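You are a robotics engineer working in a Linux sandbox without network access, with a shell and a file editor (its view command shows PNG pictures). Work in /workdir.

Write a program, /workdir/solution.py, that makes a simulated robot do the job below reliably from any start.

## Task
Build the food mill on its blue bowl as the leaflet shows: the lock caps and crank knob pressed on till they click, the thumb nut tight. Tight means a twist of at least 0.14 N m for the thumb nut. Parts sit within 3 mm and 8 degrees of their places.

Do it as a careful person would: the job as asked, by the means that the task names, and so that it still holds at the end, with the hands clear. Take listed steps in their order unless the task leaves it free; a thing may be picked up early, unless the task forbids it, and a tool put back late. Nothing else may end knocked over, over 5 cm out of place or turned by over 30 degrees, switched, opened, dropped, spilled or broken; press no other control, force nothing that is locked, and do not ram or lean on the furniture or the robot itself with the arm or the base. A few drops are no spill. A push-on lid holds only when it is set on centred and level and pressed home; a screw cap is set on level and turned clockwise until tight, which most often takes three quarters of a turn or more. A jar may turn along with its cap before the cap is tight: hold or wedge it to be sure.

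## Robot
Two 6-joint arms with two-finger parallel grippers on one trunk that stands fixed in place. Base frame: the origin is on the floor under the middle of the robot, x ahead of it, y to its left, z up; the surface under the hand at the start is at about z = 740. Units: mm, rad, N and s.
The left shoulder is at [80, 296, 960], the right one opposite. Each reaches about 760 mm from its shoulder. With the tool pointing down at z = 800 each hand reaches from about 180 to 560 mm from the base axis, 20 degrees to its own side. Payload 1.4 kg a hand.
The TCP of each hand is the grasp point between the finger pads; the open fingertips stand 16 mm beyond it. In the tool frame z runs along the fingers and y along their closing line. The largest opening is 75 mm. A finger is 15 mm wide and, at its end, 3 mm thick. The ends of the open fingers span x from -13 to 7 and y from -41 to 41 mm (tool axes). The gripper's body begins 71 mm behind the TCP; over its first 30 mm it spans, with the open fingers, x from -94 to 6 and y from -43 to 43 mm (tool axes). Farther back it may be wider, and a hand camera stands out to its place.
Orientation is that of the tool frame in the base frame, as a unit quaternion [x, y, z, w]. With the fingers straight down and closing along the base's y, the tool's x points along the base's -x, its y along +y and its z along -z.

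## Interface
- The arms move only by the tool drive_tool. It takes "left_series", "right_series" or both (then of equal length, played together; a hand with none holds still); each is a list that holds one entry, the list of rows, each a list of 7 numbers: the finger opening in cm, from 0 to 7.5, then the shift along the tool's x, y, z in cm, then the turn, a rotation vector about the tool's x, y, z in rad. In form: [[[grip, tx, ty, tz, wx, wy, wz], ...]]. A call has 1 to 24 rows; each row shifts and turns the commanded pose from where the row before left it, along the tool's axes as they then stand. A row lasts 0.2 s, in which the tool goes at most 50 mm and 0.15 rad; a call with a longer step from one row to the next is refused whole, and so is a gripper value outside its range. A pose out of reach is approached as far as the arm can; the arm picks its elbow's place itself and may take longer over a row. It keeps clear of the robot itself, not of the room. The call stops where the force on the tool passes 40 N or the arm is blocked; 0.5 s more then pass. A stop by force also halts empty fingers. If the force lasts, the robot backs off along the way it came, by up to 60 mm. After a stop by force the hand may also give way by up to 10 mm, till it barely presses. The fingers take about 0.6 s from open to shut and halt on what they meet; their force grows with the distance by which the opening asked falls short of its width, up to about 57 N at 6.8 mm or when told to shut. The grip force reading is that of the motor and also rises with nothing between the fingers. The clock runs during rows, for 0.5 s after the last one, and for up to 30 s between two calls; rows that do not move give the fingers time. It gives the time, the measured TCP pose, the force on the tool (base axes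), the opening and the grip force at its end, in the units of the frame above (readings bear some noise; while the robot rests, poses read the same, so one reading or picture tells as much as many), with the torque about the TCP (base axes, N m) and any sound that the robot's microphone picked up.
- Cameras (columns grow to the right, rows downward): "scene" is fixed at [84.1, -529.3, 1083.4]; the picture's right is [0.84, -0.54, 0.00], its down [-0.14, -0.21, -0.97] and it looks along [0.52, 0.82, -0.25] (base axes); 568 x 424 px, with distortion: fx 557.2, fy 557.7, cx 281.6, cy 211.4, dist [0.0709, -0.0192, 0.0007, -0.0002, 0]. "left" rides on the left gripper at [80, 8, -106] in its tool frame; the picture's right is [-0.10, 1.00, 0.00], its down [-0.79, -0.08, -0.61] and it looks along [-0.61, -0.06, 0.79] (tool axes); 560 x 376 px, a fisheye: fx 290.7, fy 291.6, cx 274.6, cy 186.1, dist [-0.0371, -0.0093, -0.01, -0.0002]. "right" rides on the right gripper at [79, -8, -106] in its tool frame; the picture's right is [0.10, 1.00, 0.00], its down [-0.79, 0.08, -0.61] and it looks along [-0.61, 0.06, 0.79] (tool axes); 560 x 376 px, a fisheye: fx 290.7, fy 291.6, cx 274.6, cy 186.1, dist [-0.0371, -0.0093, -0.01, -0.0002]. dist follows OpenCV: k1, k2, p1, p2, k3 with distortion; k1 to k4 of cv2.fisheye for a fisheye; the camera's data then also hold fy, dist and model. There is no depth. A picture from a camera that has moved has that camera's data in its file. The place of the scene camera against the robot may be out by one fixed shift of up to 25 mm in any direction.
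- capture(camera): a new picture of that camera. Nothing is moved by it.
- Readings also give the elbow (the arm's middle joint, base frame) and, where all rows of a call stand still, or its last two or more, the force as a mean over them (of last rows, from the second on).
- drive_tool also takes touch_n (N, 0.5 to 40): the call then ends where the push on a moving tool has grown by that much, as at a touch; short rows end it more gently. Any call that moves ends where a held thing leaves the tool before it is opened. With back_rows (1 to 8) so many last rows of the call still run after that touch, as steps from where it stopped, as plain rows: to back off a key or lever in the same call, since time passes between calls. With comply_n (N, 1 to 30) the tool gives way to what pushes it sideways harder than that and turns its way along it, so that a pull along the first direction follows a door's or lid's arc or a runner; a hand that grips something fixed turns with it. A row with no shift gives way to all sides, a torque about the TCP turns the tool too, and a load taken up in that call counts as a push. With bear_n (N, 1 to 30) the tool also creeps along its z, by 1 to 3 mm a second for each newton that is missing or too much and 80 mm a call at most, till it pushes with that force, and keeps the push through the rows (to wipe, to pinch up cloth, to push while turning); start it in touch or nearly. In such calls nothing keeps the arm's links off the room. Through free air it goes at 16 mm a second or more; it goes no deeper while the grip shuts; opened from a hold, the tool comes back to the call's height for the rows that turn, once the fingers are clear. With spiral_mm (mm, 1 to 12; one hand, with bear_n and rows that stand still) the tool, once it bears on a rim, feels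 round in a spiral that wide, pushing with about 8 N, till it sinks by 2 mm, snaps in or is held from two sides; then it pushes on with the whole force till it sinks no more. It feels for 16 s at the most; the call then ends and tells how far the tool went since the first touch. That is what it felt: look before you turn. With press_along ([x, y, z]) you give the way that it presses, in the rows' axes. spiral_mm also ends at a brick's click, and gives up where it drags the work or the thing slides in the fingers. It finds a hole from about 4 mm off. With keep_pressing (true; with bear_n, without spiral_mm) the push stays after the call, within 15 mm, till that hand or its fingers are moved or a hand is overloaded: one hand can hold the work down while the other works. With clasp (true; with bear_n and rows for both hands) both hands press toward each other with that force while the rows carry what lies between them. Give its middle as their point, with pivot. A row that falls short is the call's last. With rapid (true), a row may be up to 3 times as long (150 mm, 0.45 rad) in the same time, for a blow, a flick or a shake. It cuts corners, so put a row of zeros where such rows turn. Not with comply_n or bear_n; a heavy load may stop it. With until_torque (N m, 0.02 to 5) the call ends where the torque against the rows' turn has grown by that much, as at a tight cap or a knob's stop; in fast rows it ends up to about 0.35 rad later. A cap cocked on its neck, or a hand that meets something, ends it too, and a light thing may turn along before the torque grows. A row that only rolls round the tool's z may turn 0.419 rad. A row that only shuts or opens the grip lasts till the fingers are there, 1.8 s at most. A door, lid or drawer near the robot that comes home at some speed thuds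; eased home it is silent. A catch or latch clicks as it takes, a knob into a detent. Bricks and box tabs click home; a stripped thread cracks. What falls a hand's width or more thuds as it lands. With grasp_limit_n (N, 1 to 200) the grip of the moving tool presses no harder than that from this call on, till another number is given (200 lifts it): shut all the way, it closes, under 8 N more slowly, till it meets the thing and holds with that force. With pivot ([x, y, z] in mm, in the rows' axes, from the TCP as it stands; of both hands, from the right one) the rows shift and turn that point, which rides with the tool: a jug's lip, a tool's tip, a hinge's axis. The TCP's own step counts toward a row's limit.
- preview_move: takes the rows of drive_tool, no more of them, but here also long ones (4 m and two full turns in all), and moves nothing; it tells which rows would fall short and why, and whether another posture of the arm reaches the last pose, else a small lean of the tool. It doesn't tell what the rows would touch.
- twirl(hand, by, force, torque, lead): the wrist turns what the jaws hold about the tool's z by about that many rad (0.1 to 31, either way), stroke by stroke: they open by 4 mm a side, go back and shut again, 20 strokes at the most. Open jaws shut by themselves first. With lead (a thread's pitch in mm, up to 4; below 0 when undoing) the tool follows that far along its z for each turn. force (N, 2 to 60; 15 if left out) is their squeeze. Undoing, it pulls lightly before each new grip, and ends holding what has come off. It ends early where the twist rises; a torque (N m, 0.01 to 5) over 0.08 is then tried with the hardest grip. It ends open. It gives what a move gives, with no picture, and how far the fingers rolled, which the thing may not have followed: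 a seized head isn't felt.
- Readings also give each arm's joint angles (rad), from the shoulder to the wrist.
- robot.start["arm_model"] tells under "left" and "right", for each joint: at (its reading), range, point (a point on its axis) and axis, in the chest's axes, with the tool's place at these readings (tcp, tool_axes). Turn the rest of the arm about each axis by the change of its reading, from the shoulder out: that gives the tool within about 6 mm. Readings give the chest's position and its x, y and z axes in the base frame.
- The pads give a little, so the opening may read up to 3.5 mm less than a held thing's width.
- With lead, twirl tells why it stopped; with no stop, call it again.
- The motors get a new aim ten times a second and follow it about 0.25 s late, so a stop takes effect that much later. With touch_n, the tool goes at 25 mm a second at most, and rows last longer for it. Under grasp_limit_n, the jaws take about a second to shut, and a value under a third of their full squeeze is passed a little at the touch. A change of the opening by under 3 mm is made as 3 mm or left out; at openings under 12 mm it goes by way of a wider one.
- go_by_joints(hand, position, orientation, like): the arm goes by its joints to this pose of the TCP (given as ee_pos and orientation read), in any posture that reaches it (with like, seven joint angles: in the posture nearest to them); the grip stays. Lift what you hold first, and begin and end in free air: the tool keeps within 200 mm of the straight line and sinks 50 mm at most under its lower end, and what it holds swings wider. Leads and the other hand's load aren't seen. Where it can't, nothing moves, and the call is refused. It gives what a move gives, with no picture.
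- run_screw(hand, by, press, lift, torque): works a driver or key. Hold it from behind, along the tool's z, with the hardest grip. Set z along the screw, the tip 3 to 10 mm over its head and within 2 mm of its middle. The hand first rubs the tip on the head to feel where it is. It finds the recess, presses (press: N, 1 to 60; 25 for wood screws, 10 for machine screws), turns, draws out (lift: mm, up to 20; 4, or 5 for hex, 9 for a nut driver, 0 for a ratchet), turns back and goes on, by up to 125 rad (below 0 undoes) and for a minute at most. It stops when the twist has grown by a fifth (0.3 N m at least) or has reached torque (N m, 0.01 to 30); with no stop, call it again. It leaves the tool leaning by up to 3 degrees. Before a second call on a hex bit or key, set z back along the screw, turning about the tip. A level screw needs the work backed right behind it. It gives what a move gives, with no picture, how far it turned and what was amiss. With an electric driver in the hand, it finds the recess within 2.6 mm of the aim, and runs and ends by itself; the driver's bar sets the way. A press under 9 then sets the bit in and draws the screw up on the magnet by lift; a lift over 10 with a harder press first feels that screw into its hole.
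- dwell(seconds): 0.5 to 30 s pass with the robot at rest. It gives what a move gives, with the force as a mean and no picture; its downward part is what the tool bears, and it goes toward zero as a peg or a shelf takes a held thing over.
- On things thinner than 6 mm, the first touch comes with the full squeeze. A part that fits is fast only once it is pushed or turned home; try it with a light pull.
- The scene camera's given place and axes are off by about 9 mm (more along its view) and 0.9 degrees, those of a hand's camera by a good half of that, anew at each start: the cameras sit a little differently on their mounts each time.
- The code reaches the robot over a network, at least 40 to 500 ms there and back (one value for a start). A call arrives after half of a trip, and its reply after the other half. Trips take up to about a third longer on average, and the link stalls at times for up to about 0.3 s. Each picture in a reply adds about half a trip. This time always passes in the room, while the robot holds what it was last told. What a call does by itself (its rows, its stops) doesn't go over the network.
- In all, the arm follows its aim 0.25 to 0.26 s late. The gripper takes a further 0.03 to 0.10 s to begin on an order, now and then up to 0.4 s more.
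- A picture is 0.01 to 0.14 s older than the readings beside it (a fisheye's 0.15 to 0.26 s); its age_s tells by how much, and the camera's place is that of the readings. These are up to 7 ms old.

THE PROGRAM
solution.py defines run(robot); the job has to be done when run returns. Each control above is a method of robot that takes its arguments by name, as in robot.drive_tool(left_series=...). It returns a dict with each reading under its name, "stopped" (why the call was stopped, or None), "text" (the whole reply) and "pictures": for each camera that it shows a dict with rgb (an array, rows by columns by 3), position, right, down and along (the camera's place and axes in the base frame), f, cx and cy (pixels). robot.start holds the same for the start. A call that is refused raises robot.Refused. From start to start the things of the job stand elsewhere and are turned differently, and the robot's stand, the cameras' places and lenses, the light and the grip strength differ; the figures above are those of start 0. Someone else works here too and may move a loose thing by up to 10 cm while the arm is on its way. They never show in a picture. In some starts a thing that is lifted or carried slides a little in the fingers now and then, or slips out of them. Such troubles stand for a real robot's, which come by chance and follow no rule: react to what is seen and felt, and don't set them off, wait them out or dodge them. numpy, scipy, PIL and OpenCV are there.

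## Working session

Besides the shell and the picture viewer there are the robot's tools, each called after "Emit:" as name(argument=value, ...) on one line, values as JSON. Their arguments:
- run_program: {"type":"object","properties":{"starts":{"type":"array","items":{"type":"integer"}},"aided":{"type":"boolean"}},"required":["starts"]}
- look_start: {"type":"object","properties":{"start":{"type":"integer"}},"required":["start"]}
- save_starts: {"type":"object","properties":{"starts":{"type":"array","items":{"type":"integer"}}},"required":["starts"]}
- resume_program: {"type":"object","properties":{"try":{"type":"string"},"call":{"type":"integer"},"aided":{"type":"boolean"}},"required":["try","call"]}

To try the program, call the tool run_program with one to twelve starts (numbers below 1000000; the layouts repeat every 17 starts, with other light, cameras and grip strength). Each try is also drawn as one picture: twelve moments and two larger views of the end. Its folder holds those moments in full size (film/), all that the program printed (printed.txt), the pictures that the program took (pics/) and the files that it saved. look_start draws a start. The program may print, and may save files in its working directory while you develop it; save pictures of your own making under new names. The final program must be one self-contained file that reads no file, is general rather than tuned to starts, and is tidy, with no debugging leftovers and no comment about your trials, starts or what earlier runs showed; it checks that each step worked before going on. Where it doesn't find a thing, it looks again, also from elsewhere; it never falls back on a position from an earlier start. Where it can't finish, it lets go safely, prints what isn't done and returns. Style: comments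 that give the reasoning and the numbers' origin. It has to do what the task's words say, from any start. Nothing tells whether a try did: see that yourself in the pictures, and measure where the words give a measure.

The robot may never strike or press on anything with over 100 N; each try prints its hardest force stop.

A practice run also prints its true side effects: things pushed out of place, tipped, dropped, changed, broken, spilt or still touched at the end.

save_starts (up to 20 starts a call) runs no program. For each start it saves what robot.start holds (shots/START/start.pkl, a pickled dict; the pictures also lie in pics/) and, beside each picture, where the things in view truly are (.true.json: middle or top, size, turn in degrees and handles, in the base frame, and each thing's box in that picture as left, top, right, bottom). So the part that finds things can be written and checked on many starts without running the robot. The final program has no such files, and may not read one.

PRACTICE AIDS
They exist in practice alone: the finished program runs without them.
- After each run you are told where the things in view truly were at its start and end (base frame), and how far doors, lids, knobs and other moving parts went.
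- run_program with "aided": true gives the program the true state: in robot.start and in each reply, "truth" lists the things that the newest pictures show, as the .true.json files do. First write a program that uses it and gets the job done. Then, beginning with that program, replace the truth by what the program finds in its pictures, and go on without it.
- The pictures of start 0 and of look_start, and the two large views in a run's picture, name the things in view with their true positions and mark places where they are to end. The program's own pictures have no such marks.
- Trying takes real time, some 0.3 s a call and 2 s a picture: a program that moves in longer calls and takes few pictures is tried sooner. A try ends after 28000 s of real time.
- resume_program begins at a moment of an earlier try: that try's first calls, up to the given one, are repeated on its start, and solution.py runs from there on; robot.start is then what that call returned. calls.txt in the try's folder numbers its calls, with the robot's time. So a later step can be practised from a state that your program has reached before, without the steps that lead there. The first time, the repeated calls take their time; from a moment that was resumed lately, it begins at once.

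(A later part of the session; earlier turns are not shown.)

```bash
cd /workdir && cat src/g_hand* src/h_cell*
```

```text
# ----------------------------------------------------------------------------------------------
# Moving. Poses given to a hand are true poses; it works out the readings that belong to them.
# ----------------------------------------------------------------------------------------------

class Setback(Exception):
    """A step didn't go as planned; the text says what was seen or felt."""


class Reading:
    def __init__(self, read, q, opening):
        self.read, self.q, self.opening = read, q, opening


def camera_pose(picture):
    u, _, vt = np.linalg.svd(np.array([picture['right'], picture['down'], picture['along']]).T)
    return frame(u @ vt, picture['position'])


def aimed(heading, pitch):
    """The tool pointing down, then leaned forward by pitch and turned to the heading. The
    fingers close across the heading, and the camera is behind them."""
    return rot_z(heading) @ rot_y(-pitch) @ np.diag([-1.0, 1.0, -1.0])


def raised(T, by):
    return shift(z=by) @ T


class Hand(Tool):
    ROW_MM, ROW_RAD = 36.0, 0.12    # safely under a row's limits of 50 mm and 0.15 rad
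    # At rest in free air, friction keeps each joint within about this much of its aim.
    LAG = np.array([0.3, 0.7, 0.8, 1.0, 0.9, 1.0]) * DEG

    # N m per rad of each joint, measured by pushing on the table.
    STIFFNESS = np.array([220, 450, 300, 25, 20, 15])
    MOUNT = spreads((3.2, 3.2, 6.0), 0.4)       # the camera is off by "a good half" of 9 mm and 0.9 degrees
    SAG = 0.3                       # mm per N that the readings sink while the tool itself bears
    GIRTH = 44.0                    # the links stand out this far from their axes
    STRETCHED = 0.65                # with the elbow straighter than this, the arm shakes
    # The robot drops a command that leads the tool by about 120 mm or 26 degrees.
    LEAD = np.array([100.0, 21 * DEG])

    def __init__(self, cell, side):
        start = cell.robot.start
        super().__init__(cell.belief, Chain(start['arm_model'][side], np.array(start['chest position'])))
        self.cell, self.side = cell, side
        self.load, self.hold, self.held_width = None, None, 0.0
        self.halted, self.bound_for = None, []
        self.take_in(start)
        self.aim, self.grip = self.state.q, self.state.opening
        self.given_mount = inv(self.state.read) @ camera_pose(start['pictures'][side])
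        self.camera = Thing(cell.belief, 'camera', None, self.MOUNT, self, self.given_mount)

    def take_in(self, reply):
        key = self.side + '_'
        if key + 'ee_pos' in reply:
            self.set_reading(frame(quaternion_matrix(reply[key + 'orientation']), reply[key + 'ee_pos']),
                             np.array(reply[key + 'joint angles'])[JOINTS], reply[key + 'opening'])
            self.force = np.array(reply.get(key + 'mean force', reply[key + 'wrist_force']))
            self.torque = np.array(reply[key + 'torque'])

    def set_reading(self, read, near, opening):
        q = self.chain.solve(read, near)
        self.state = Reading(read, near if q is None else q, opening)
        self.carry_slack(self.state.q)

    def heading_to(self, point):
        return math.atan2(point[1] - self.chain.foot[1], point[0] - self.chain.foot[0])

    def reach(self, T, near=None, margin=1.0):
        """Joint readings for the pose, if they keep the joints off their limits, the elbow bent
        and the arm off the wall. Plans ask for the whole margin, so that corrections have some left."""
        q = self.joints_for(T, near)
        if self.chain.room(q) < 3 * DEG * margin or q[2] < self.STRETCHED + 0.2 * margin:
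            return None
        return q if self.chain.forward(q)[1][2:, 1].max() < self.cell.wall - self.GIRTH - 8 * margin else None

    def divide(self, q0, q1):
        """Postures from q0 (left out) to q1 that lie at most a row apart."""
        n = 1
        while True:
            path = [q0 + (q1 - q0) * (i / n) for i in range(n + 1)]
            poses = [self.chain.pose(q) for q in path]
            steps = np.array([twist_of(inv(a) @ b) for a, b in zip(poses, poses[1:])])
            longest = max(norm(steps[:, :3]).max() / self.ROW_MM, norm(steps[:, 3:]).max() / self.ROW_RAD)
            if longest <= 1:
                return path[1:]
            n = max(n + 1, math.ceil(n * longest))

    def series(self, path):
        grip = float(np.clip(self.grip, 0, 75)) / 10
        poses = [self.chain.pose(q) for q in [self.aim, *path]]
        return {self.side + '_series': [[[grip] + (twist_of(inv(a) @ b) * (0.1, 0.1, 0.1, 1, 1, 1)).round(6).tolist()
                                         for a, b in zip(poses, poses[1:])]]}

    def allowed(self, path):
        """Whether the robot finds the path clear of its own stand and other arm."""
        some = path[::-math.ceil(len(path) / 24)][::-1]
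        return 'every row' in self.cell.call('preview_move', **self.series(some))['text']

    def drive(self, path, wait=0, **options):
        """Moves the aim through the postures, then stands for 'wait' rows, in which the
        joints creep closer to it. A stop leaves the aim where the arm is."""
        path = list(path)
        path = [q for a, b in zip([self.aim] + path, path) for q in self.divide(a, b)]
        path += [path[-1] if path else self.aim] * wait
        for chunk in np.array_split(np.array(path), math.ceil(len(path) / 24)):
            reply = self.cell.call('drive_tool', **self.series(chunk), **options)
            self.aim = chunk[-1]
            self.halted = reply['stopped'] or ('out of reach' in reply['text'] and 'out of reach')
            if self.halted:
                self.aim = self.state.q
                break

    def follow(self, path, wait=2):
        """A move through free air, which nothing should stop."""
        self.drive(path, wait)
        if self.halted:
            raise Setback(f'the {self.side} arm was stopped: {self.halted}')
        if wait > 1:
            self.aim = self.state.q + np.clip(self.aim - self.state.q, -self.LAG, self.LAG)

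    def straight(self, T, step=FREE):
        """Postures along the straight line to T, the last one at T."""
        q = self.state.q
        T0 = self.pose_for(q)
        turn, way = turn_of(T0[:3, :3].T @ T[:3, :3]), T[:3, 3] - T0[:3, 3]
        n = max(1, math.ceil(max(norm(way) / step, norm(turn) / (0.8 * self.ROW_RAD))))
        path = []
        for i in range(1, n + 1):
            q = self.reach(frame(T0[:3, :3] @ rot(turn * i / n), T0[:3, 3] + way * i / n), q, 0.1)
            if q is None:
                raise Setback(f'a pose is out of the {self.side} arm\'s reach')
            path.append(q)
        return path

    def arc(self, pose_at, a0, a1, step=6 * DEG):
        """Postures for the poses that a function gives from one angle (left out) to another."""
        q, path = self.state.q, []
        for a in np.linspace(a0, a1, 1 + max(1, math.ceil(abs(a1 - a0) / step)))[1:]:
            q = self.reach(pose_at(a), q, 0.1)
            if q is None:
                raise Setback(f'a turn is out of the {self.side} arm\'s reach')
            path.append(q)
        return path

    def keeping_lag(self, path):
        """The aims for a short path: joints that go on keep their lead, so nothing jumps."""
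        return [q + self.aim - self.state.q for q in path]

    def line(self, T, step=20.0, wait=2):
        self.follow(self.keeping_lag(self.straight(T, step)), wait)

    def miss(self, T, point=(0, 0, 0)):
        """How far a point of the tool's frame is from where the pose T would have it."""
        return apply(T, point) - apply(self.pose, point)

    def settle(self, T, point=(0, 0, 0), within=0.7, tries=5):
        """Corrects for friction until the point is there. A joint that breaks loose overshoots,
        so only part of the error is asked for each time."""
        for _ in range(tries):
            miss = self.miss(T, point)
            askew = norm(turn_of(T[:3, :3] @ self.pose[:3, :3].T))
            if norm(miss[:2]) < within and abs(miss[2]) < 1.5 * within and askew < 1.0 * DEG:
                return True
            # The wrist's joints stick the most, so they are left alone while they are near enough.
            step = self.straight(T if askew > 1.0 * DEG else shift(*miss) @ self.pose)[-1] - self.state.q
            if abs(step[0]) > 0.03 * DEG:
                step[0] += np.sign(step[0]) * max(0, self.PLAY[0] + np.sign(step[0]) * self.errors[24])
            self.follow([self.aim + 0.7 * step])
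        return False

    def pushing(self, q, force, point=(0, 0, 10)):
        """The aim with which the soft joints, held at q, exert a force at a point of the tool."""
        T, points, axes = self.chain.forward(q)
        lead = (np.cross((apply(T, point) - points) / 1000, force) * axes).sum(1) / self.STIFFNESS
        sizes = norm(twist_of(inv(T) @ self.chain.pose(q + lead)).reshape(2, 3))
        return q + lead / max(1.0, *sizes / self.LEAD)

    def set_grip(self, opening, **options):
        """Works the fingers, and lets them come to rest."""
        self.grip = opening
        self.drive([], 1, **options)
        self.drive([], 1)

    def emptied(self):
        return self.state.opening < 0.5 * self.held_width

    def photograph(self):
        """A picture is older than its readings, so it counts only if the arm has stood still."""
        for _ in range(3):
            before = self.state.read
            picture = self.cell.call('capture', camera=self.side)['pictures'][self.side]
            # The camera's place is given with more digits than the tool's.
            self.set_reading(camera_pose(picture) @ inv(self.given_mount), self.state.q, self.state.opening)
            if norm(self.state.read[:3, 3] - before[:3, 3]) < 0.4:
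                break
        return View(picture, self, {hand: hand.state for hand in self.cell.hands})


# ----------------------------------------------------------------------------------------------
# The work cell: both hands, the parts, and what must be kept clear of.
# ----------------------------------------------------------------------------------------------

PARTS = ['bowl', 'hopper', 'disc', 'rotor', 'spring', 'collar', 'bridge', 'cap', 'cap', 'crank', 'nut', 'knob']
NEAREST_WALL = 365.0                # until it is seen: the left shoulder itself needs this much room
BERTH = 32.0                        # room wanted under way: at full speed the soft arm strays by 25 mm


class Cell:
    def __init__(self, robot):
        self.robot, self.belief = robot, Belief()
        self.left, self.right = self.hands = Hand(self, 'left'), Hand(self, 'right')
        self.parts = [Thing(self.belief, name, SHAPES[name]) for name in PARTS]
        self.clutter = []           # (shape, pose) of other things on the table
        self.front, self.wall = 200.0, NEAREST_WALL       # the table's near and left edges
        self.clicked = False        # whether the part being put on has been heard to click

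    def call(self, control, **arguments):
        try:
            reply = getattr(self.robot, control)(**arguments)
        except self.robot.Refused as refusal:
            raise Setback(f'the robot refused a call: {refusal}') from refusal
        for hand in self.hands:
            hand.take_in(reply)
        self.clicked |= any(sound in str(reply.get('heard')) for sound in ('snap', 'click'))
        return reply

    def other(self, hand):
        return self.right if hand is self.left else self.left

    def part(self, name):
        return next(p for p in self.parts if p.name == name)

    def on_table(self, X, margin):
        wall = self.wall if self.wall > NEAREST_WALL else FREE
        return (X[..., 0] > self.front + margin) & (X[..., 1] < wall - margin)

    # ---- measuring

    def screens(self, view, but=()):
        """All shapes that may hide something, in the camera's frame."""
        into = inv(view.hand.camera.pose_at(view.states))
        found = [(p.shape, into @ p.pose_at(view.states)) for p in self.parts if p.known and p not in but]
        for hand, state in view.states.items():
            T = into @ hand.pose_at(view.states)
            found += gripper_shapes(T, state.opening) + [(BODY, T)] * (hand is not view.hand)
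        return found

    def take_fit(self, view, node, fit):
        self.belief.update(view.hand.camera, node, *fit.evidence(), view.states)

    def overlay(self, view, part):
        """The part's edges where the view should show them."""
        pose = inv(view.hand.camera.pose_at(view.states)) @ part.pose_at(view.states)
        return Fit(view, part.shape, pose, self.screens(view, [part]))

    def fit(self, view, node, shape, screens, doubt=0.0):
        pose, G = self.belief.between(view.hand.camera, node, view.states)
        fit = Fit(view, shape, pose, screens)
        return fit.refine(G @ self.belief.P @ G.T + fit.floor() + doubt ** 2 * np.diag([1, 1, 1, 0, 0, 0]))

    def measure_fingers(self, view):
        fit = self.fit(view, view.hand, FingerOutline(view.states[view.hand].opening), [])
        if fit.match > 0.6:
            self.take_fit(view, view.hand, fit)
        return fit

    def measure(self, view, things, least=0.45, doubt=0.0):
        """Fits the things in turn and takes in the good fits; gives all the fits. With 'doubt',
        one that fits badly is sought that many mm farther off."""
        for hand, state in view.states.items():
            hand.carry_slack(state.q)
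        fits = {}
        for thing in things:
            screens = self.screens(view, [thing])
            fit = self.fit(view, thing, thing.shape, screens)
            if doubt and fit.match < 0.6 and fit.seen > 0.3 and thing is not view.hand.load:
                wider = self.fit(view, thing, thing.shape, screens, doubt)
                if wider.match > max(0.6, fit.match + 0.12):
                    fit = wider
                    self.admit_surprise(view.hand, thing, doubt)
            fit.good = fit.match > least and fit.seen > 0.12 and len(fit.X) > 15
            if fit.good:
                self.take_fit(view, thing, fit)
            fits[thing] = fit
        return fits

    def admit_surprise(self, hand, thing, mm):
        """The thing is farther off than the estimate allows: it has moved, or the arm is misjudged."""
        self.belief.P[hand.slots[18:21], hand.slots[18:21]] += (mm / 2) ** 2
        while isinstance(thing.parent, Thing):
            thing = thing.parent
        if thing.parent is None:
            self.belief.loosen(thing, spreads((mm, mm, 0), 0), shift(*thing.middle))

    def calibrate(self, views):
        """Fits the parts on the table in all the views once more, and starts the estimate over."""
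        def prior():
            deviation, P = np.zeros(len(self.belief.P)), np.zeros_like(self.belief.P)
            for hand in self.hands:
                slots = np.concatenate([hand.slots, hand.camera.slots])
                deviation[slots] = np.concatenate([hand.errors, twist_of(inv(hand.given_mount) @ hand.camera.local)])
                P[np.ix_(slots, slots)] = block_diag(hand.prior, np.diag(hand.MOUNT ** 2))
            for part in self.parts:
                A = adjoint(inv(part.pose) @ shift(*part.middle)) * spreads((30, 30, 0.15), (0.1, 0.1, 8))
                P[np.ix_(part.slots, part.slots)] = A @ A.T
            return deviation, P

        pictures = []
        for view in views:
            fits = {p: self.fit(view, p, p.shape, self.screens(view, [p]), 2.0) for p in self.parts if p.known}
            fits = {p: fit for p, fit in fits.items() if fit.match > 0.65 and fit.seen > 0.5 and fit.scale < 1.8}
            fingers = self.fit(view, view.hand, FingerOutline(view.states[view.hand].opening), [])
            if fingers.match > 0.6:
                fits[view.hand] = fingers
            pictures.append((view.hand, view.states, [(node, *fit.evidence()) for node, fit in fits.items()]))
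        for hand in self.hands:
            hand.nudge(-hand.errors * (np.arange(26) >= 18))
        self.belief.start_over(prior, pictures)

    def look(self, hand, things=()):
        """Takes a picture and measures the things. The large parts nearby that stand still go
        first: they tell where the camera is."""
        view = hand.photograph()
        eye = hand.camera.pose
        marks = [p for p in self.parts if p.known and p not in things and p.shape.radius > 30
                 and (p.parent is None or isinstance(p.parent, Thing) and p.name in ('hopper', 'bridge'))
                 and norm(p.middle - eye[:3, 3]) < 400 and angle_between(p.middle - eye[:3, 3], eye[:3, 2]) < 55 * DEG]
        view.fits = self.measure(view, marks, 0.55, 4.0)
        view.fits.update(self.measure(view, things, 0.45, 4.0))
        return view

    # ---- keeping clear

    def obstacles(self, but, hand=None):
        """Shapes in the way, with the inverse of their poses; for a hand, the other one too,
        where it is and where it is bound for."""
        found = [(p.shape, p.pose) for p in self.parts if p.known and p is not but]
        return [(shape, inv(pose)) for shape, pose in found + self.clutter] + (self.other_hand(hand) if hand else [])

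    def other_hand(self, hand):
        other = self.other(hand)
        return [(shape, inv(pose)) for T in [other.pose] + other.bound_for
                for shape, pose in gripper_shapes(T, other.state.opening) + [(BODY, T)]]

    def clearance(self, T, wrist, opening, obstacles, load=None, enough=25.0, table=True):
        """Least distance from the room of a gripper at T, with its wrist's balls and the points
        'load' in its frame."""
        cloud = gripper_cloud(opening) if load is None else np.vstack([gripper_cloud(opening), load])
        least = enough
        for points, radius in [(cloud, 0.0)] + HAND_BALLS + wrist:
            X = apply(T, points)
            least = min(least, self.wall - X[:, 1].max() - radius)
            if table or radius:
                least = min(least, X[:, 2].min() - TABLE - radius)
            centre = X.mean(0)
            size = norm(X - centre).max() + radius
            for shape, into in obstacles:
                if norm(apply(into, centre) - shape.middle) < size + shape.radius + least:
                    least = min(least, shape.clearance(apply(into, X), least + radius) - radius)
        return least

    def load_points(self, hand):
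        return None if hand.load is None else apply(hand.load.local, hand.load.shape.cloud)

    def way(self, hand, T, grip=None):
        """Rows to T: directly by the joints if that is clear, else over the lowest clear height.
        They are shorter, so slower, where there is little room. Gives the least share of the
        wanted room that they leave, and the rows."""
        goal = hand.reach(T, margin=0.5)
        if goal is None:
            raise Setback(f'a pose is out of the {hand.side} arm\'s reach')
        obstacles, load = self.obstacles(hand.load, hand), self.load_points(hand)
        opening = max(hand.state.opening, grip or 0)

        def room(q):
            P = hand.pose_for(q)
            return P[:3, 3], self.clearance(P, hand.chain.wrist(q), opening, obstacles, load, 60.0)

        ends, best = [room(hand.state.q), room(goal)], (-FREE, None)
        for height in (0, *range(790, 1001, 30)):
            stations = self.stations(hand, hand.state.q, goal, height)
            share, gap, path = 1.0, ends[0][1], []
            for a, b in zip(stations, stations[1:]):
                rows, t = len(hand.divide(a, b)), 0.0
                while t < 1 and share > best[0]:
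                    t = min(1.0, t + max(gap / 60, 0.3) / rows)
                    path.append(a + (b - a) * t)
                    at, gap = room(path[-1])
                    # Near the ends, the ends' own room must do.
                    wanted = min([BERTH] + [end - 2 + 0.2 * norm(at - place) for place, end in ends])
                    share = min(share, 1 + (gap - wanted) / (max(wanted, 0) + 6))
            if share > best[0] and hand.allowed(path):
                best = share, path
                if share >= 1:
                    break
        return best

    def travel(self, hand, T, grip=None, wait=2):
        self.take(hand, *self.way(hand, T, grip), grip, wait)

    def take(self, hand, share, path, grip, wait=2):
        if share < 0.3:
            raise Setback(f'no clear way for the {hand.side} arm')
        if grip is not None and hand.load is None:
            hand.grip = grip
        hand.follow(path, wait)

    def stations(self, hand, q0, q1, height):
        """Postures for a way that keeps over that height: up, across and down. A long move by
        the joints sags in between, so it is propped up on the way."""
        ends = [self.above(hand, q, height) for q in (q0, q1)]
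        n = 1 + int(norm(ends[1] - ends[0]) / 0.6)
        between = [self.above(hand, ends[0] + (ends[1] - ends[0]) * i / n, height) for i in range(1, n)]
        found = [q0]
        for q in [ends[0], *between, ends[1], q1]:
            found += [q] * (q is not found[-1])
        return found

    def above(self, hand, q, height):
        """The posture lifted to that height and off the wall; drawn in and leaned forward as far
        as reach asks."""
        T = hand.pose_for(q)
        if T[2, 3] < height - 5:
            T = raised(T, height - T[2, 3])
            T[1, 3] -= BERTH - self.clearance(T, hand.chain.wrist(q), 75, [], self.load_points(hand), BERTH, False)
            inward = unit((hand.chain.foot - T[:3, 3]) * (1, 1, 0))
            for back, lean in ((0, 0), (25, 0), (0, 10), (50, 10), (0, 25), (80, 25), (120, 40)):
                lifted = hand.reach(frame(rot(cross(UP, inward) * lean * DEG) @ T[:3, :3], T[:3, 3] + inward * back), q)
                if lifted is not None:
                    return lifted
        return q

    def park(self, hand):
        """Out of the other arm's way, high in front of its own shoulder."""
        T = frame(aimed(0, 10 * DEG), (330, 290 if hand is self.left else -310, 930))
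        if norm(hand.miss(T)) > 30:
            self.travel(hand, T, wait=0)

    def hand_for(self, point, divide=-20):
        """The hand on the point's side of a y, with the other one out of its way."""
        hand = self.left if point[1] > divide else self.right
        self.park(self.other(hand))
        return hand

    def viewpoints(self, hand, point, distance, pitch, heading, grip):
        """Poses that bring the point into the free part of the picture, 22 degrees off the
        tool's z; first those with the tool nearest to the pitch and heading."""
        obstacles, load = self.obstacles(hand.load, hand), self.load_points(hand)
        options = itertools.product((0, 8, -8, 16, 24, 32, 40, 50), (0, 15, -15, 30, -30, 45, -45), (0, 40, 80))
        for lean, aside, farther in sorted(options, key=lambda o: abs(o[0]) + 0.8 * abs(o[1]) + 0.4 * o[2]):
            R = aimed(heading + aside * DEG, pitch + lean * DEG)
            sight = R @ rot_y(-22 * DEG) @ UP
            T = frame(R, point - (distance + farther) * sight - R @ hand.camera.local[:3, 3])
            q = hand.reach(T)
            if q is not None and self.clearance(T, hand.chain.wrist(q), grip, obstacles, load) > 24 and hand.allowed([q]):
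                yield T

    def go_see(self, hand, point, distance, pitch, aside=0.0, grip=75):
        best = -FREE, None
        for T in itertools.islice(self.viewpoints(hand, point, distance, pitch, hand.heading_to(point) + aside, grip), 6):
            best = max(best, self.way(hand, T, grip), key=lambda way: way[0])
            if best[0] > 0.6:
                break
        self.take(hand, *best, grip)
```

```bash
cd /workdir && cat src/i_find*
```

```text
# ----------------------------------------------------------------------------------------------
# Finding things. Colour, mapped onto the table, suggests where a part may be; its edges decide.
# ----------------------------------------------------------------------------------------------

# Each part's colour against the table's, so that neither light nor camera matters: bounds on the
# logarithms of brightness, of red over green, and of yellow over blue.
GREY = ((-0.8, 2), (-0.2, 0.02), (-0.35, -0.055))
GOLD = ((-1.5, 2), (-0.05, 0.34), (0.3, 1.5))
ANY = (-9, 9)
TINTS = {'bowl': (ANY, (-0.8, -0.2), (-1.2, -0.35)), 'bridge': (ANY, (0.42, 1.4), (0, 0.8)),
         'hopper': GREY, 'disc': GREY, 'crank': GREY, 'rotor': GREY, 'nut': GOLD, 'collar': GOLD,
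         'knob': ((-2, -0.15), (0.07, 0.38), (0.04, 0.4)), 'cap': ((-3, -0.8), (-0.3, 0.08), (-0.35, 0.1)),
         'spring': ((-1.3, -0.25), (-0.3, 0.04), (-0.35, -0.035)),
         'table': ((-0.65, 0.4), (-0.055, 0.055), (-0.06, 0.1)), 'shade': ((-3, -0.15), ANY, ANY)}
SOFTNESS = np.array([0.06, 0.012, 0.015], np.float32)
# The wall's place isn't known at first, so the overview keeps the left arm inside its shoulder.
OVERVIEW = [(340, 280), (560, 280), (560, 110), (340, 110), (340, -170), (580, -150), (560, 30), (340, 30)]
MAP_STEP = 2.5
MAP_X, MAP_Y = np.arange(190, 800, MAP_STEP), np.arange(-380, 640, MAP_STEP)


def map_points(z, every=1):
    x, y = np.meshgrid(MAP_X[::every], MAP_Y[::every], indexing='ij')
    return np.stack([x, y, np.full(x.shape, TABLE + z)], -1).astype(np.float32)


def draw(mask, shape, to_pixels):
    for solid in shape.solids:
        cv2.fillConvexPoly(mask, cv2.convexHull(np.round(to_pixels(solid.hull_points())).astype(np.int32)), 1)
    return mask


def grown(mask, by):
    return cv2.dilate(mask, cv2.getStructuringElement(cv2.MORPH_ELLIPSE, (2 * by + 1, 2 * by + 1)))


def tint_of(light):
    red, green, blue = np.moveaxis(np.log(light + 0.003) / 2, -1, 0)
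    return np.stack([(red + green + blue) / 3, red - green, (red + green) / 2 - blue], -1)


def likeness_to(name, tints):
    low, high = np.array(TINTS[name], np.float32).T
    return 0.5 + 0.5 * np.tanh((np.minimum(tints - low, high - tints) / SOFTNESS).min(2) / 2)


def surely_there(part, fit):
    """Whether a close look confirms a part. Moved along its length, the bridge would still fit by
    its long sides; the disc's holes and the spring's coils blur their edges."""
    least = {'bridge': 0.75, 'disc': 0.5, 'spring': 0.5}.get(part.name, 0.6)
    return fit.good and (part.parent is not None or fit.match > least)


class Clutter:
    """Whatever else stands on the table, as a grid of distances."""

    def __init__(self, occupied, step):
        self.step, self.gaps = step, ndimage.distance_transform_edt(~occupied) * step - step / 2
        self.corner = np.array([MAP_X[0], MAP_Y[0], TABLE + step / 2])
        self.middle, self.radius = self.corner, FREE

    def clearance(self, X, enough):
        return min(enough, ndimage.map_coordinates(self.gaps, ((X - self.corner) / self.step).T, order=1, cval=enough).min())


class Finder:
    def __init__(self, cell):
        self.cell, self.belief = cell, cell.belief
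        self.table_tints = {}

    # ---- maps of the table

    def open_pixels(self, view):
        """1 where a pixel shows neither a gripper nor a part that is accounted for."""
        mask = np.zeros(view.rgb.shape[:2], np.uint8)
        for shape, pose in self.cell.screens(view):
            if apply(pose, shape.points)[:, 2].min() > 0:
                draw(mask, shape, lambda X: view.pixel(apply(pose, X)))
        return 1 - grown(mask, 4).astype(np.float32)

    def maps(self, views, names, grids, in_shade=False):
        """For each grid of points: how much they look like each of the names, as a mean over the
        views in which near ones count more; and how well the points were seen (0 to 1)."""
        totals = [0] * len(grids)
        for view in views:
            tints = self.tints(view, in_shade)
            layers = np.dstack([likeness_to(name, tints) for name in names] + [np.ones_like(tints[..., 0])])
            layers *= self.open_pixels(view)[..., None]
            for i, X in enumerate(grids):
                x = apply(inv(view.hand.camera.pose_at(view.states)), X)
                uv = view.pixel(x)
                totals[i] += view.sample(layers, uv) * (view.inside(uv) * np.minimum(300 / norm(x), 1) ** 4)[..., None]
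        return [(t[..., :-1] / np.maximum(t[..., -1:], 1e-6), np.minimum(t[..., -1] / 0.15, 1)) for t in totals]

    def table_tint(self, views):
        """The usual colour in a stretch that is table wherever the robot stands."""
        X = map_points(0, 4)
        X = X[(np.abs(X[..., 0] - 480) < 140) & (np.abs(X[..., 1] - 100) < 280)]
        samples = []
        for view in views:
            uv = view.pixel(apply(inv(view.hand.camera.pose_at(view.states)), X))
            u, v = uv[view.inside(uv)].astype(int).T
            samples.append(tint_of(view.light[v, u])[self.open_pixels(view)[v, u] > 0])
        return np.median(np.vstack(samples), 0)

    def tints(self, view, in_shade):
        """The picture's colours against those of the bare table around each pixel. Shade tinges
        the table so that a grey part may pass for it; 'in_shade' goes by what prevails there."""
        if in_shade not in view.tints:
            tints, usual = tint_of(view.light) - self.table_tints[view.hand], 0
            if in_shade:
                scale = np.array([50, 300, 300])
                usual = (cv2.medianBlur(np.clip(128 + tints * scale, 0, 255).astype(np.uint8), 51) - 128.0) / scale
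                usual *= usual[..., :1] < -0.2
            bare = self.open_pixels(view) * np.exp(-0.5 * (((tints - usual) / (0.7, 0.03, 0.035)) ** 2).sum(2))
            layers = np.dstack([tints * bare[..., None], bare]).astype(np.float32)
            local = cv2.GaussianBlur(layers, (0, 0), 14) + 0.03 * layers.mean((0, 1)) + (0, 0, 0, 1e-6)
            view.tints[in_shade] = (tints - local[..., :3] / local[..., 3:]).astype(np.float32)
        return view.tints[in_shade]

    def measure_table(self, views):
        """Finds the table's near edge, where its colour ends, and its left edge: a dark gap
        right in front of the wall."""
        (likeness, seen), = self.maps(views, ('table', 'shade'), [map_points(0)])
        middle = np.abs(MAP_Y - 100) < 200
        bare = (likeness[..., 0] * seen)[:, middle].sum(1) / (seen[:, middle].sum(1) + 1)
        self.cell.front = MAP_X[(bare < 0.5) & (MAP_X < 400)].max(initial=MAP_X[0]) + MAP_STEP
        rows = (MAP_X > self.cell.front + 10) & (MAP_X < 620)
        shade = (likeness[..., 1] * seen)[rows].sum(0) / (seen[rows].sum(0) + 10)
        line = np.convolve(shade, [1 / 4] * 4 + [-1 / 4] * 4, 'same') * (MAP_Y > NEAREST_WALL) * (MAP_Y < 625)
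        if line.max() > 0.25:
            self.cell.wall = MAP_Y[line.argmax()]

    def map_clutter(self, views):
        """Marks as taken the space that no view sees through to the table, up to 60 mm high."""
        grids = [map_points(z, 2) for z in np.arange(2.5, 60, 5)]
        maps = self.maps(views, ['table'], grids)
        taken = np.stack([(likeness[..., 0] < 0.12) & (seen > 0.9) for likeness, seen in maps], -1)
        taken = np.logical_and.accumulate(taken, -1) & self.cell.on_table(grids[0], 10)[..., None]
        taken = ndimage.binary_opening(taken, np.ones((3, 3, 1)))
        for part in self.cell.parts:
            if part.known:      # its shadow is no obstacle
                taken[norm(grids[0] - part.middle * (1, 1, 0) - TABLE * UP) < min(part.shape.spread + 14, 75)] = False
        self.cell.clutter = [(Clutter(np.pad(taken, ((0, 0), (0, 0), (0, 6))), 2 * MAP_STEP), np.eye(4))]

    # ---- parts

    def suggestions(self, name, rest, views, around, reach, in_shade):
        """Poses at which the part's footprint has its colour, with bare table around it."""
        shape = SHAPES[name]
        points = apply(rest, shape.points)
        widest = points[norm(points[:, :2]) > 0.9 * norm(points[:, :2]).max(), 2].max()
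        X = map_points(widest)
        (likeness, seen), = self.maps(views, (name, 'table'), [X], in_shade)
        layers = np.dstack([likeness * seen[..., None], seen]).astype(np.float32)
        half = int(norm(points[:, :2]).max() / MAP_STEP) + 6
        oblong = lies(rest) or name in ('bridge', 'crank')
        yaws = np.arange(0, math.pi, min(20 * DEG, 8 / shape.radius)) if oblong else [0.0]
        scores, ranks = [], []
        for yaw in yaws:
            T = frame(rot_z(yaw)) @ rest
            inside = draw(np.zeros((2 * half + 1,) * 2, np.uint8), shape, lambda P: apply(T, P)[:, 1::-1] / MAP_STEP + half)
            ring = grown(inside, 5) - grown(inside, 2)
            a, b = (cv2.filter2D(layers, -1, (k / k.sum()).astype(np.float32)) for k in (inside, ring))
            scores.append(a[..., 0] / np.maximum(a[..., 2], 0.6) * (b[..., 1] + 0.05) / (b[..., 2] + 0.1))
            # The edge of something larger, such as the leaflet, has the colour around it too.
            ranks.append(scores[-1] * (scores[-1] > 0.2) * (1 - b[..., 0] / (b[..., 2] + 0.1)) ** 2)
        rank = np.max(ranks, 0) * (norm(X[..., :2] - around) < reach) * self.cell.on_table(X, -8)
        found, least = [], max(0.08, 0.4 * rank.max())
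        while len(found) < 5 and rank.max() > least:
            i = np.unravel_index(rank.argmax(), rank.shape)
            k = np.argmax([r[i] for r in ranks])
            found.append((scores[k][i], frame(rot_z(yaws[k]), (*X[i][:2], TABLE)) @ rest))
            rank[norm(X - X[i]) < shape.spread + 12] = 0
        return found

    def lay(self, part, pose, mm, degrees):
        """Takes the part to rest on the table about there."""
        self.belief.put(part, None, pose, np.full(6, 1e-3))
        self.belief.loosen(part, spreads((mm, mm, 0.15), (0.1, 0.1, degrees)), shift(*apply(pose, part.shape.middle)))

    def plain_views(self, part, views):
        """The views that show most of the part, best first."""
        fits = [(self.cell.overlay(view, part), view) for view in views]
        return [view for fit, view in sorted(fits, key=lambda f: -f[0].seen ** 2 / f[0].scale)
                if fit.seen > 0.55 and fit.scale < 1.7]

    def likely_turns(self, part, views, period, step):
        """The turns about its z with which the part's edges lie best on the views', best first."""
        turns = np.arange(0, period, step)
        scores = np.zeros(len(turns))
        for view in views:
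            pose, screens = self.belief.between(view.hand.camera, part, view.states)[0], self.cell.screens(view, [part])
            for i, turn in enumerate(turns):
                fit = Fit(view, part.shape, pose @ frame(rot_z(turn)), screens)
                if len(fit.X) > 10:
                    uv, normals, _ = fit.project()
                    scores[i] += view.edge_score(uv, normals)
        peaks = np.flatnonzero((scores >= np.roll(scores, 1)) & (scores >= np.roll(scores, -1)))
        return turns[peaks[np.argsort(-scores[peaks])]]

    def find_turn(self, part, views, along, period=2 * math.pi):
        """Finds how far a part has turned about the mill's axis, together with 'along'; gives
        whether the views show that. A turn that hides much of it would fit by its middle alone."""
        before, best = self.belief.snapshot(), (0.62, None)
        plain = 0.4 if any(p.parent is part for p in self.cell.parts) else 0.7
        for turn in self.likely_turns(part, views, period, 4 * DEG)[:5]:
            self.belief.spin(along, wrap(turn, period))
            self.belief.loosen(along, spreads(0, (0, 0, 8)))
            fits = [self.cell.measure(view, [part])[part] for view in views]
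            matches = [fit.match for fit in fits if fit.seen > plain]
            if matches and np.mean(matches) > best[0]:
                best = np.mean(matches), self.belief.snapshot()
            self.belief.restore(before)
        self.belief.restore(best[1] or before)
        return best[1] is not None

    def judge(self, part, pose, views):
        """Takes the part to be at the pose, and gives how well its edges then agree with the views."""
        before = self.belief.snapshot()
        self.lay(part, pose, 3 + 0.06 * part.shape.radius, 8)
        views = self.plain_views(part, views)[:3]
        if part.name in ('hopper', 'rotor') and views:
            # Their colour shows only the middle; the ears and blades then tell the turn.
            for view in views:
                self.cell.measure(view, [part])
            pose = part.pose @ frame(rot_z(self.likely_turns(part, views, math.pi, 6 * DEG)[0]))
            self.belief.restore(before)
            self.lay(part, pose, 3, 8)
        matches = [self.cell.measure(view, [part])[part].match for view in views]
        return (sum(matches) + 0.25) / (len(matches) + 0.5)

    def find(self, part, views, around=(0, 0), reach=FREE, rests=None, shades=(False, True)):
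        """Looks for the part in the views; gives whether it was found."""
        part.known = False
        # Edges and colour must agree; more so for a cap, which has the spring's outline.
        before, best = self.belief.snapshot(), (1.25 if part.name == 'cap' else 1.0, None)
        for in_shade in shades:
            for rest in rests or [lying(part.name) if part.name == 'knob' else standing(part.name)]:
                for colour, pose in self.suggestions(part.name, rest, views, around, reach, in_shade):
                    middle = apply(pose, part.shape.middle)
                    for turn in (0, math.pi) if part.name == 'crank' else (0,):
                        match = self.judge(part, turning(middle, turn) @ pose, views)
                        if match > 0.66 and match + colour > best[0]:
                            best = match + colour, self.belief.snapshot()
                        self.belief.restore(before)
            if best[1]:
                self.belief.restore(best[1])
                break
        return part.known

    def find_all(self, views):
        """Looks for each missing part, the plainest first: they calibrate the views for the rest."""
        for shades in ((False,), (False, True)):
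            for name in ('bowl', 'bridge', 'disc', 'hopper', 'rotor', 'nut', 'collar', 'knob', 'crank', 'cap', 'spring'):
                if name == 'hopper':
                    self.measure_table(views)
                for part in self.cell.parts:
                    if part.name == name and not part.known:
                        self.find(part, views, shades=shades)

    # ---- going to look

    def sweep(self, points, distance=310):
        """Pictures of the table about the points, each taken by the nearer arm."""
        cell, views = self.cell, []
        for x, y in points:
            hand = cell.hand_for((x, y), 70)
            try:
                # Two openings in turn show where the camera sits on the gripper.
                cell.go_see(hand, np.array([x, y, TABLE]), distance, (10 if x > 450 else -5) * DEG,
                            grip=40 if hand.grip > 60 else 75)
            except Setback:
                continue
            views.append(hand.photograph())
            cell.measure_fingers(views[-1])
        return views

    def outskirts(self):
        y = max(self.cell.wall - 100, 300)
        return [(350, y), (500, y), (640, 330), (660, 100), (680, -120), (420, -260)]

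    def survey(self):
        """Finds the table's edges, the parts, and what else stands about."""
        views = self.sweep(OVERVIEW)
        for hand in self.cell.hands:
            self.table_tints[hand] = self.table_tint([view for view in views if view.hand is hand])
        self.find_all(views)
        for points in (self.outskirts()[:2], self.outskirts()[2:]):
            if not all(part.known for part in self.cell.parts):
                views += self.sweep(points)
                self.find_all(views)
        self.cell.calibrate(views)
        self.map_clutter(views)
        # Nothing is carried about while a part may stand unseen in the way.
        for part in self.cell.parts:
            if not part.known:
                self.search(part)

    def search(self, part, rests=None):
        """Looks for a part that isn't where it was: nearby first, then all over the table."""
        x, y = part.middle[:2]
        nearby = [(x, y), (x + 60, y + 50), (x - 50, y - 50)] if part.known else []
        views = self.sweep(nearby, 270)
        if views and self.find(part, views, (x, y), 170, rests):
            return
        for points in (OVERVIEW, self.outskirts()):
            views += self.sweep(points)
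            if self.find(part, views, rests=rests):
                return
        raise Setback(f'the {part.name} is nowhere to be seen')

    def confirm(self, hand, part):
        """Looks at a loose part and its neighbours from close by; gives whether it is still there."""
        cell = self.cell
        cell.go_see(hand, part.middle, 230, 15 * DEG)
        near = [p for p in cell.parts if p.known and p.parent is None and p is not part and norm(p.middle - part.middle) < 170]
        self.belief.loosen(part, spreads((1.5, 1.5, 0), (0, 0, 2)), shift(*part.middle))
        view = cell.look(hand, sorted(near, key=lambda p: -p.shape.radius) + [part])
        for thing in near:
            fit = view.fits[thing]
            if fit.seen > 0.7 and fit.match < 0.35 and not any(p.parent is thing for p in cell.parts):
                before = self.belief.snapshot()
                if not self.find(thing, [view], thing.middle[:2], 130):
                    self.belief.restore(before)
        return surely_there(part, view.fits[part])

    def orient(self, hand, part):
        """Tells which end of a lying part has the bore: from the front it shows as a dark spot."""
        axis, heading = math.atan2(part.pose[1, 2], part.pose[0, 2]), hand.heading_to(part.middle)
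        for aside in (0.7, 1.0, 0.4):
            self.cell.go_see(hand, part.middle, 210, 25 * DEG, aside * wrap(axis - heading, math.pi))
            view = self.cell.look(hand, [part])
            T = view.fits[part].pose
            eye, height = inv(T)[:3, 3], part.shape.height
            end = height * (eye[2] > height / 2)
            if view.fits[part].good and abs(unit(eye - end * UP)[2]) > 0.42:
                core, face = (view.sample(view.light, view.pixel(apply(T, np.vstack(
                    [sample_circle(0, 0, end, r, 1)[0] for r in radii])))[None]).mean() for radii in ((1, 2.2), (6.3, 7.3)))
                # A bore gives under 0.15 of the face's light, a closed end over 0.55.
                if (core < 0.35 * face) != (end == 0):
                    self.lay(part, turning(part.middle, math.pi) @ part.pose, 1.5, 3)
                    self.cell.measure(view, [part])
                return
        raise Setback(f'the ends of the {part.name} can\'t be told apart')
```

```bash
cd /workdir && cat src/j_carry*
```

```text
# ----------------------------------------------------------------------------------------------
# Taking a part up and putting it down.
# ----------------------------------------------------------------------------------------------

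ROUND = [i * 15 * DEG for i in range(24)]
# The turns about its axis that leave a part the same for the fingers.
TURNS = {'hopper': [0, math.pi], 'bridge': [0, math.pi], 'crank': [0]}
# Width between the fingers, height of the fingertips over the foot, and top of the gripped wall.
PINCH = {'disc': (11, 11, 28), 'rotor': (11, 52, 77), 'spring': (15, 7, 20), 'collar': (22, 2, 10),
         'bridge': (22, 2, 10), 'cap': (16.5, 5, 16.5), 'crank': (22.5, 2, 10), 'nut': (26.5, 11, 21.5),
         'knob': (22, 14, 31.5)}
PADS = shift(z=10)                  # the middle of a pinch, in the tool's frame
HARDEST = 200                       # as a limit of the grip's force, this lifts it
AWKWARD = 22                        # beyond this strain, a part is first moved to a better place


class Hold:
    """A way to hold a part: the tool's pose in the part's frame."""

    def __init__(self, tool, width, cost, slant=np.zeros(3)):
        self.tool, self.width, self.cost = tool, width, cost
        self.slant = slant          # sideways part of the way in, for each mm of its height

    def turned(self, turn):
        R = rot_z(turn)
        return Hold(frame(R) @ self.tool, self.width, self.cost, R @ self.slant)

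    def at(self, pose, back=0.0):
        """The tool's pose for a part's pose, drawn back along the way in."""
        return raised(pose @ shift(*self.slant * back) @ self.tool, back)


def pinch(pitch, tips, top):
    """The tool's pose for gripping an upright wall on the z axis. The fingers' lowest corner is
    at the height 'tips', and the middle of the pads meets the middle of the wall they cover."""
    R = aimed(0, pitch)
    z = tips - min((R @ (x, 0, 16))[2] for x in (FINGER_FRONT, FINGER_SECTIONS[0][1]))
    covered = min(top - tips, 24)
    pad = R @ (-0.15 * covered, 0, 16 - covered / 2)
    return frame(R, (-pad[0], 0, z))


def holds_for(name, pose):
    if lies(pose):
        # Taken with the tool leaned back, it stands upright once the tool leans forward.
        width, along = 2 * SHAPES[name].spread, 0.1 * SHAPES[name].height
        return [Hold(inv(lying(name)) @ frame(rot_z(heading), (along, 0, 0)) @ pinch(p * DEG, 2, width), width, cost)
                for p, cost in ((-30, 0), (-22, 1), (-14, 2), (0, 3), (12, 2), (22, 1), (35, 2)) for heading in (0, math.pi)]
    # Leaned by 22 degrees, a finger is symmetric about the vertical and needs the least room.
    pitches = [(p * DEG, abs(p - 22) / 8) for p in (22, 28, 14, 34, 40, 45, 50, 0)]
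    if name == 'hopper':
        # By the wall, which leans out by 21 degrees and is 57 mm from the axis 14 mm under the rim.
        found = []
        for bearing, side, (pitch, cost) in itertools.product(range(45, 136, 15), (1, -1), pitches[:4]):
            wall = frame(rot_z((bearing - 90 * side) * DEG)) @ frame(rot_x(-side * 21 * DEG), (0, side * 55.7, 55))
            found.append(Hold(wall @ pinch(pitch, -12, 14), 3.5, cost + abs(bearing - 90) / 45,
                              wall[:3, 2] / wall[2, 2] - UP))
        return found
    width, tips, top = PINCH[name]
    bearings = (0, 20, -20, 180, 160, 200) if name == 'crank' else (0,)
    found = [Hold(frame(rot_z(b * DEG)) @ pinch(pitch, tips, top), width, cost + abs(wrap(b, 180)) / 20)
             for pitch, cost in pitches for b in bearings]
    if name == 'crank':
        # Where there is no room at its hub, it is first moved by its pin.
        found += [Hold(frame(rot_z(b), (PIN_X, 0, 0)) @ pinch(pitch, 11, 26), 8, AWKWARD + cost)
                  for pitch, cost in pitches[:5] for b in ROUND[::2]]
    return found


class Porter:
    """Plans holds and carries them out."""

    def __init__(self, cell, finder):
        self.cell, self.belief, self.finder = cell, cell.belief, finder
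        self.shunned = []           # tool poses at which a grasp has failed

    # ---- planning

    def strain(self, hand, hold, pose, obstacles, spare, back):
        """How awkward it is to hold a part at that pose with the fingers 'spare' mm open, and to
        come or go by 'back' mm; endless if it can't be done."""
        T = hold.at(pose)
        q = hand.reach(T)
        if q is None:
            return FREE
        room = min(hand.chain.room(q), hand.chain.room(hand.reach(hold.at(pose, back), q)))
        if room < 0:
            return FREE
        wrist = hand.chain.wrist(q)
        gap = min(self.cell.clearance(hold.at(pose, b), wrist, hold.width + spare, obstacles, enough=12, table=False)
                  for b in (0, 12, 30))
        if gap < 1.5:
            return FREE
        failures = sum(norm(twist_of(inv(S) @ T) / spreads(12, 12)) < 1 for S in self.shunned)
        return (0.5 * (12 - gap) + 0.4 * max(0, 12 - room / DEG) + 5 * max(0, 1 - q[2])
                + abs(q[5]) + abs(q[4] - math.pi / 2) + 6 * failures)

    def options(self, hand, hold, name, poses, obstacles, spare, back):
        """Over the poses and the part's turns, easiest first: (strain, turned hold, pose)."""
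        found = []
        for pose, turn in itertools.product(poses, [0] if lies(poses[0]) else TURNS.get(name, ROUND)):
            option = hold.turned(turn)
            T = option.at(pose)
            aside = abs(wrap(yaw_of(T @ frame(rot_z(math.pi / 2))) - math.pi / 2 - hand.heading_to(T[:3, 3])))
            found.append((aside, option, pose))
        weighed = []
        for aside, option, pose in sorted(found, key=lambda f: f[0]):
            if aside < min([110 * DEG] + [w[0] + 0.5 for w in weighed]):
                # At the mill, a hand that comes from aside spoils the other camera's view.
                cost = max(0, aside / DEG - 40) / 2 * (pose[2, 3] > TABLE + 20)
                weighed.append((cost + self.strain(hand, option, pose, obstacles, spare, back), option, pose))
        return sorted((w for w in weighed if w[0] < FREE), key=lambda w: w[0])

    def plan(self, hand, part, goals, rise, start=None):
        """The easiest way from the part's pose, or from a supposed one, to one of the goals:
        (cost, hold at the start, the part's pose at the goal for that same hold)."""
        pose = part.pose if start is None else start
        others = self.cell.obstacles(part)
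        best = FREE, None, None
        for hold in sorted(holds_for(part.name, pose), key=lambda h: h.cost):
            takings = hold.cost < best[0] and self.options(
                hand, hold, part.name, [pose], others + [(part.shape, inv(pose))], 20, 45)
            givings = takings and self.options(hand, hold, part.name, goals, others, 8, rise)
            for there, taken, _ in takings if givings else []:
                here, given, goal = givings[0]
                cost = hold.cost + there + here
                # Only the robot knows where its own body and other arm are in the way.
                if cost < best[0] and (start is not None or hand.allowed([hand.reach(taken.at(pose, b)) for b in (45, 0)])):
                    best = cost, taken, given.at(goal) @ inv(taken.tool)
        return best

    def free_poses(self, part, rest):
        """For each place that both arms reach, the best first: the poses in which the part can
        rest there with room for the fingers."""
        others = self.cell.obstacles(part)

        def room(X):
            return min(shape.clearance(apply(into, X), 90) for shape, into in others)

        spots = []
        for x, y in itertools.product(range(300, 601, 20), range(-140, 241, 20)):
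            gap = room(np.array([(x, y, TABLE + z) for z in (3, 15, 30, 60)], float))
            if gap > 20 and x > self.cell.front + 25:
                spots.append((math.hypot(x - 390, y - 70) / 30 + max(0, 45 + min(part.shape.spread, 45) - gap) / 4, x, y))
        for _, x, y in sorted(spots):
            poses = [frame(rot_z(a), (x, y, TABLE)) @ rest for a in (ROUND[::2] if part.name in TURNS or lies(rest) else [0])]
            clouds = [apply(pose, part.shape.cloud) for pose in poses]
            poses = [pose for pose, X in zip(poses, clouds) if self.cell.on_table(X, 15).all() and room(X) > 12]
            if poses:
                yield poses

    # ---- holding

    def close_on(self, hand, part, hold, force):
        cell = self.cell
        self.shunned.append(hold.at(part.pose))
        span = min(hold.width + 24, 75)
        cell.travel(hand, hold.at(part.pose, 45), max(span, 45))
        for back in (14, 1):
            if not surely_there(part, cell.look(hand, [part]).fits[part]):
                raise Setback(f'the {part.name} is not where it was seen')
            hand.grip = span
            hand.line(hold.at(part.pose, back), step=6 + back)
        hand.settle(hold.at(part.pose), (0, 0, 12), within=1.0)
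        hand.set_grip(0, grasp_limit_n=force)
        # The pads give, so the opening reads up to 3.5 mm short of the width.
        if not max(hold.width - 4.5, 1.5) < hand.state.opening < hold.width + 2.5:
            raise Setback(f'the fingers closed to {hand.state.opening} mm on the {part.name}')
        self.shunned.pop()

    def grasp(self, hand, part, hold):
        self.close_on(hand, part, hold, HARDEST)
        part.last_rest = part.pose if part.parent is None else None
        self.belief.attach(part, hand)
        hand.load, hand.hold, hand.held_width = part, hold, hand.state.opening
        # The pads centre the part and square it up; along them it stays where it was.
        self.belief.loosen(part, spreads((0.4, 2, 0.4), (3, 1, 3)), hand.pose @ PADS)
        self.belief.assume(hand, part, inv(hold.tool), spreads((FREE, 0.3, FREE), (1, FREE, 1)), hold.tool @ PADS)

    def pick(self, hand, part, hold, lift=35):
        self.grasp(hand, part, hold)
        hand.line(raised(hand.pose, lift))
        self.check_load(hand)

    def check_load(self, hand, things=()):
        """Measures how the part lies in the fingers by now, and the things too."""
        part = hand.load
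        if hand.emptied():
            raise Setback(f'the {part.name} has slipped out of the fingers')
        self.belief.loosen(part, spreads((0.7, 0.05, 0.7), (0.2, 2, 0.2)), hand.pose @ PADS)
        before = self.belief.snapshot()
        view = self.cell.look(hand, [*things, part])
        # A part that is mostly hidden, deep in the hopper, tells nothing either way.
        if view.fits[part].match < 0.6 and view.fits[part].seen > 0.25:
            first = self.belief.snapshot()
            self.belief.restore(before)
            self.belief.loosen(part, spreads((4, 0.2, 4), (0.5, 10, 0.5)), hand.pose @ PADS)
            if self.cell.measure(view, [*things, part])[part].match < view.fits[part].match + 0.05:
                self.belief.restore(first)
                if not view.fits[part].good:
                    raise Setback(f'the {part.name} can\'t be made out in the fingers')
        return view

    def tool_for(self, hand, pose):
        """The tool's pose that gives the held part this pose."""
        return pose @ inv(hand.load.local)

    def hover(self, hand, pose, within):
        """Brings the held part's foot there."""
        T = self.tool_for(hand, pose)
        hand.line(T, 6)
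        hand.settle(T, hand.load.local[:3, 3], within)

    def lower(self, hand, pose):
        """Lowers the held part toward the pose until it bears on something, and gives how high
        over the pose that is. In free air friction changes the force read by up to 3 N."""
        def height():
            return hand.load.pose[2, 3] - pose[2, 3]

        free, planned, level = hand.force[2], hand.straight(self.tool_for(hand, raised(pose, height())))[-1], height()
        while level > -9 and hand.force[2] < free + 4:
            level -= 3
            q = hand.straight(self.tool_for(hand, raised(pose, level)))[-1]
            hand.drive([hand.aim + q - planned + 0.6 * (planned - hand.state.q)], 2)
            planned = q
            if hand.halted or hand.emptied():
                raise Setback(f'lowering the {hand.load.name} was stopped: {hand.halted}')
        return height() + hand.SAG * (hand.force[2] - free)

    def feel(self, hand, pose):
        """Feels for the hole in a spiral, and gives the height over the pose afterwards. The
        spiral is wide, because the loose shaft leans along by up to 3 mm before anything slides."""
        hand.drive([], 2, bear_n=5, spiral_mm=6, press_along=(-hand.pose[2, :3]).tolist())
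        hand.aim = hand.state.q
        return hand.load.pose[2, 3] - pose[2, 3] + 5 * hand.SAG

    def let_go(self, hand, parent, spare=10, back=40):
        part = hand.load
        hand.aim = hand.state.q
        self.belief.attach(part, parent)
        hand.load = None
        hand.set_grip(hand.state.opening + spare)
        hand.line(raised(hand.pose, back))

    def set_down(self, hand, pose, blind=False):
        part = hand.load
        self.cell.travel(hand, self.tool_for(hand, raised(pose, 30)))
        if not blind:
            self.check_load(hand)
        self.hover(hand, raised(pose, 5), 1.5)
        self.lower(hand, pose)
        self.let_go(hand, None, 14)
        self.belief.loosen(part, spreads(2, 3))
        self.belief.assume(None, part, pose, spreads((FREE, FREE, 0.15), (0.1, 0.1, FREE)), frame(pose[:3, :3].T))
        self.cell.look(hand, [part])

    def put_back(self, hand, blind):
        """Puts the held part where it was taken from, or, if that was the mill, on a free place.
        Blind, the part is taken to lie in the fingers as it was grasped."""
        part, hold = hand.load, hand.hold
        self.cell.park(self.cell.other(hand))
        if blind:
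            self.belief.put(part, hand, hand.pose @ inv(hold.tool), spreads(3, 5))
        if part.last_rest is not None:
            return self.set_down(hand, part.last_rest, blind)
        for poses in self.free_poses(part, standing(part.name)):
            for _, given, pose in self.options(hand, hold, part.name, poses, self.cell.obstacles(part), 14, 45):
                return self.set_down(hand, given.at(pose) @ inv(hold.tool), blind)
        raise Setback(f'there is no place to put the {part.name} down')

    # ---- fetching

    def locate(self, part):
        """Makes sure where a part is just now."""
        if not (part.known and self.finder.confirm(self.cell.hand_for(part.middle), part)):
            self.finder.search(part)
        if lies(part.pose):
            self.finder.orient(self.cell.hand_for(part.middle), part)

    def approach(self, part, goals, rise):
        """Gets the part to where the left hand can take it to one of the goals; gives the hold
        and that goal."""
        cell = self.cell
        self.locate(part)
        cell.park(cell.right)
        cost, hold, goal = self.plan(cell.left, part, goals, rise)
        if cost > AWKWARD and part.parent is None and self.bring_near(part, goals, rise):
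            cell.park(cell.right)
            cost, hold, goal = self.plan(cell.left, part, goals, rise)
        if hold is None:
            raise Setback(f'there is no way to hold the {part.name}')
        return hold, goal

    def bring_near(self, part, goals, rise):
        """Moves the part to where the left hand can take it well; gives whether there was a way."""
        cell = self.cell
        cell.park(cell.left)
        rest = lying(part.name) if lies(part.pose) else standing(part.name)
        for poses in itertools.islice(self.free_poses(part, rest), 10):
            poses = [p for p in poses if self.plan(cell.left, part, goals, rise, p)[0] < AWKWARD]
            if poses:
                _, hold, pose, hand = min(((*self.plan(h, part, poses, 35), h) for h in cell.hands), key=lambda p: p[0])
                if hold is not None:
                    self.pick(hand, part, hold)
                    self.set_down(hand, pose)
                    return True
        return False
```

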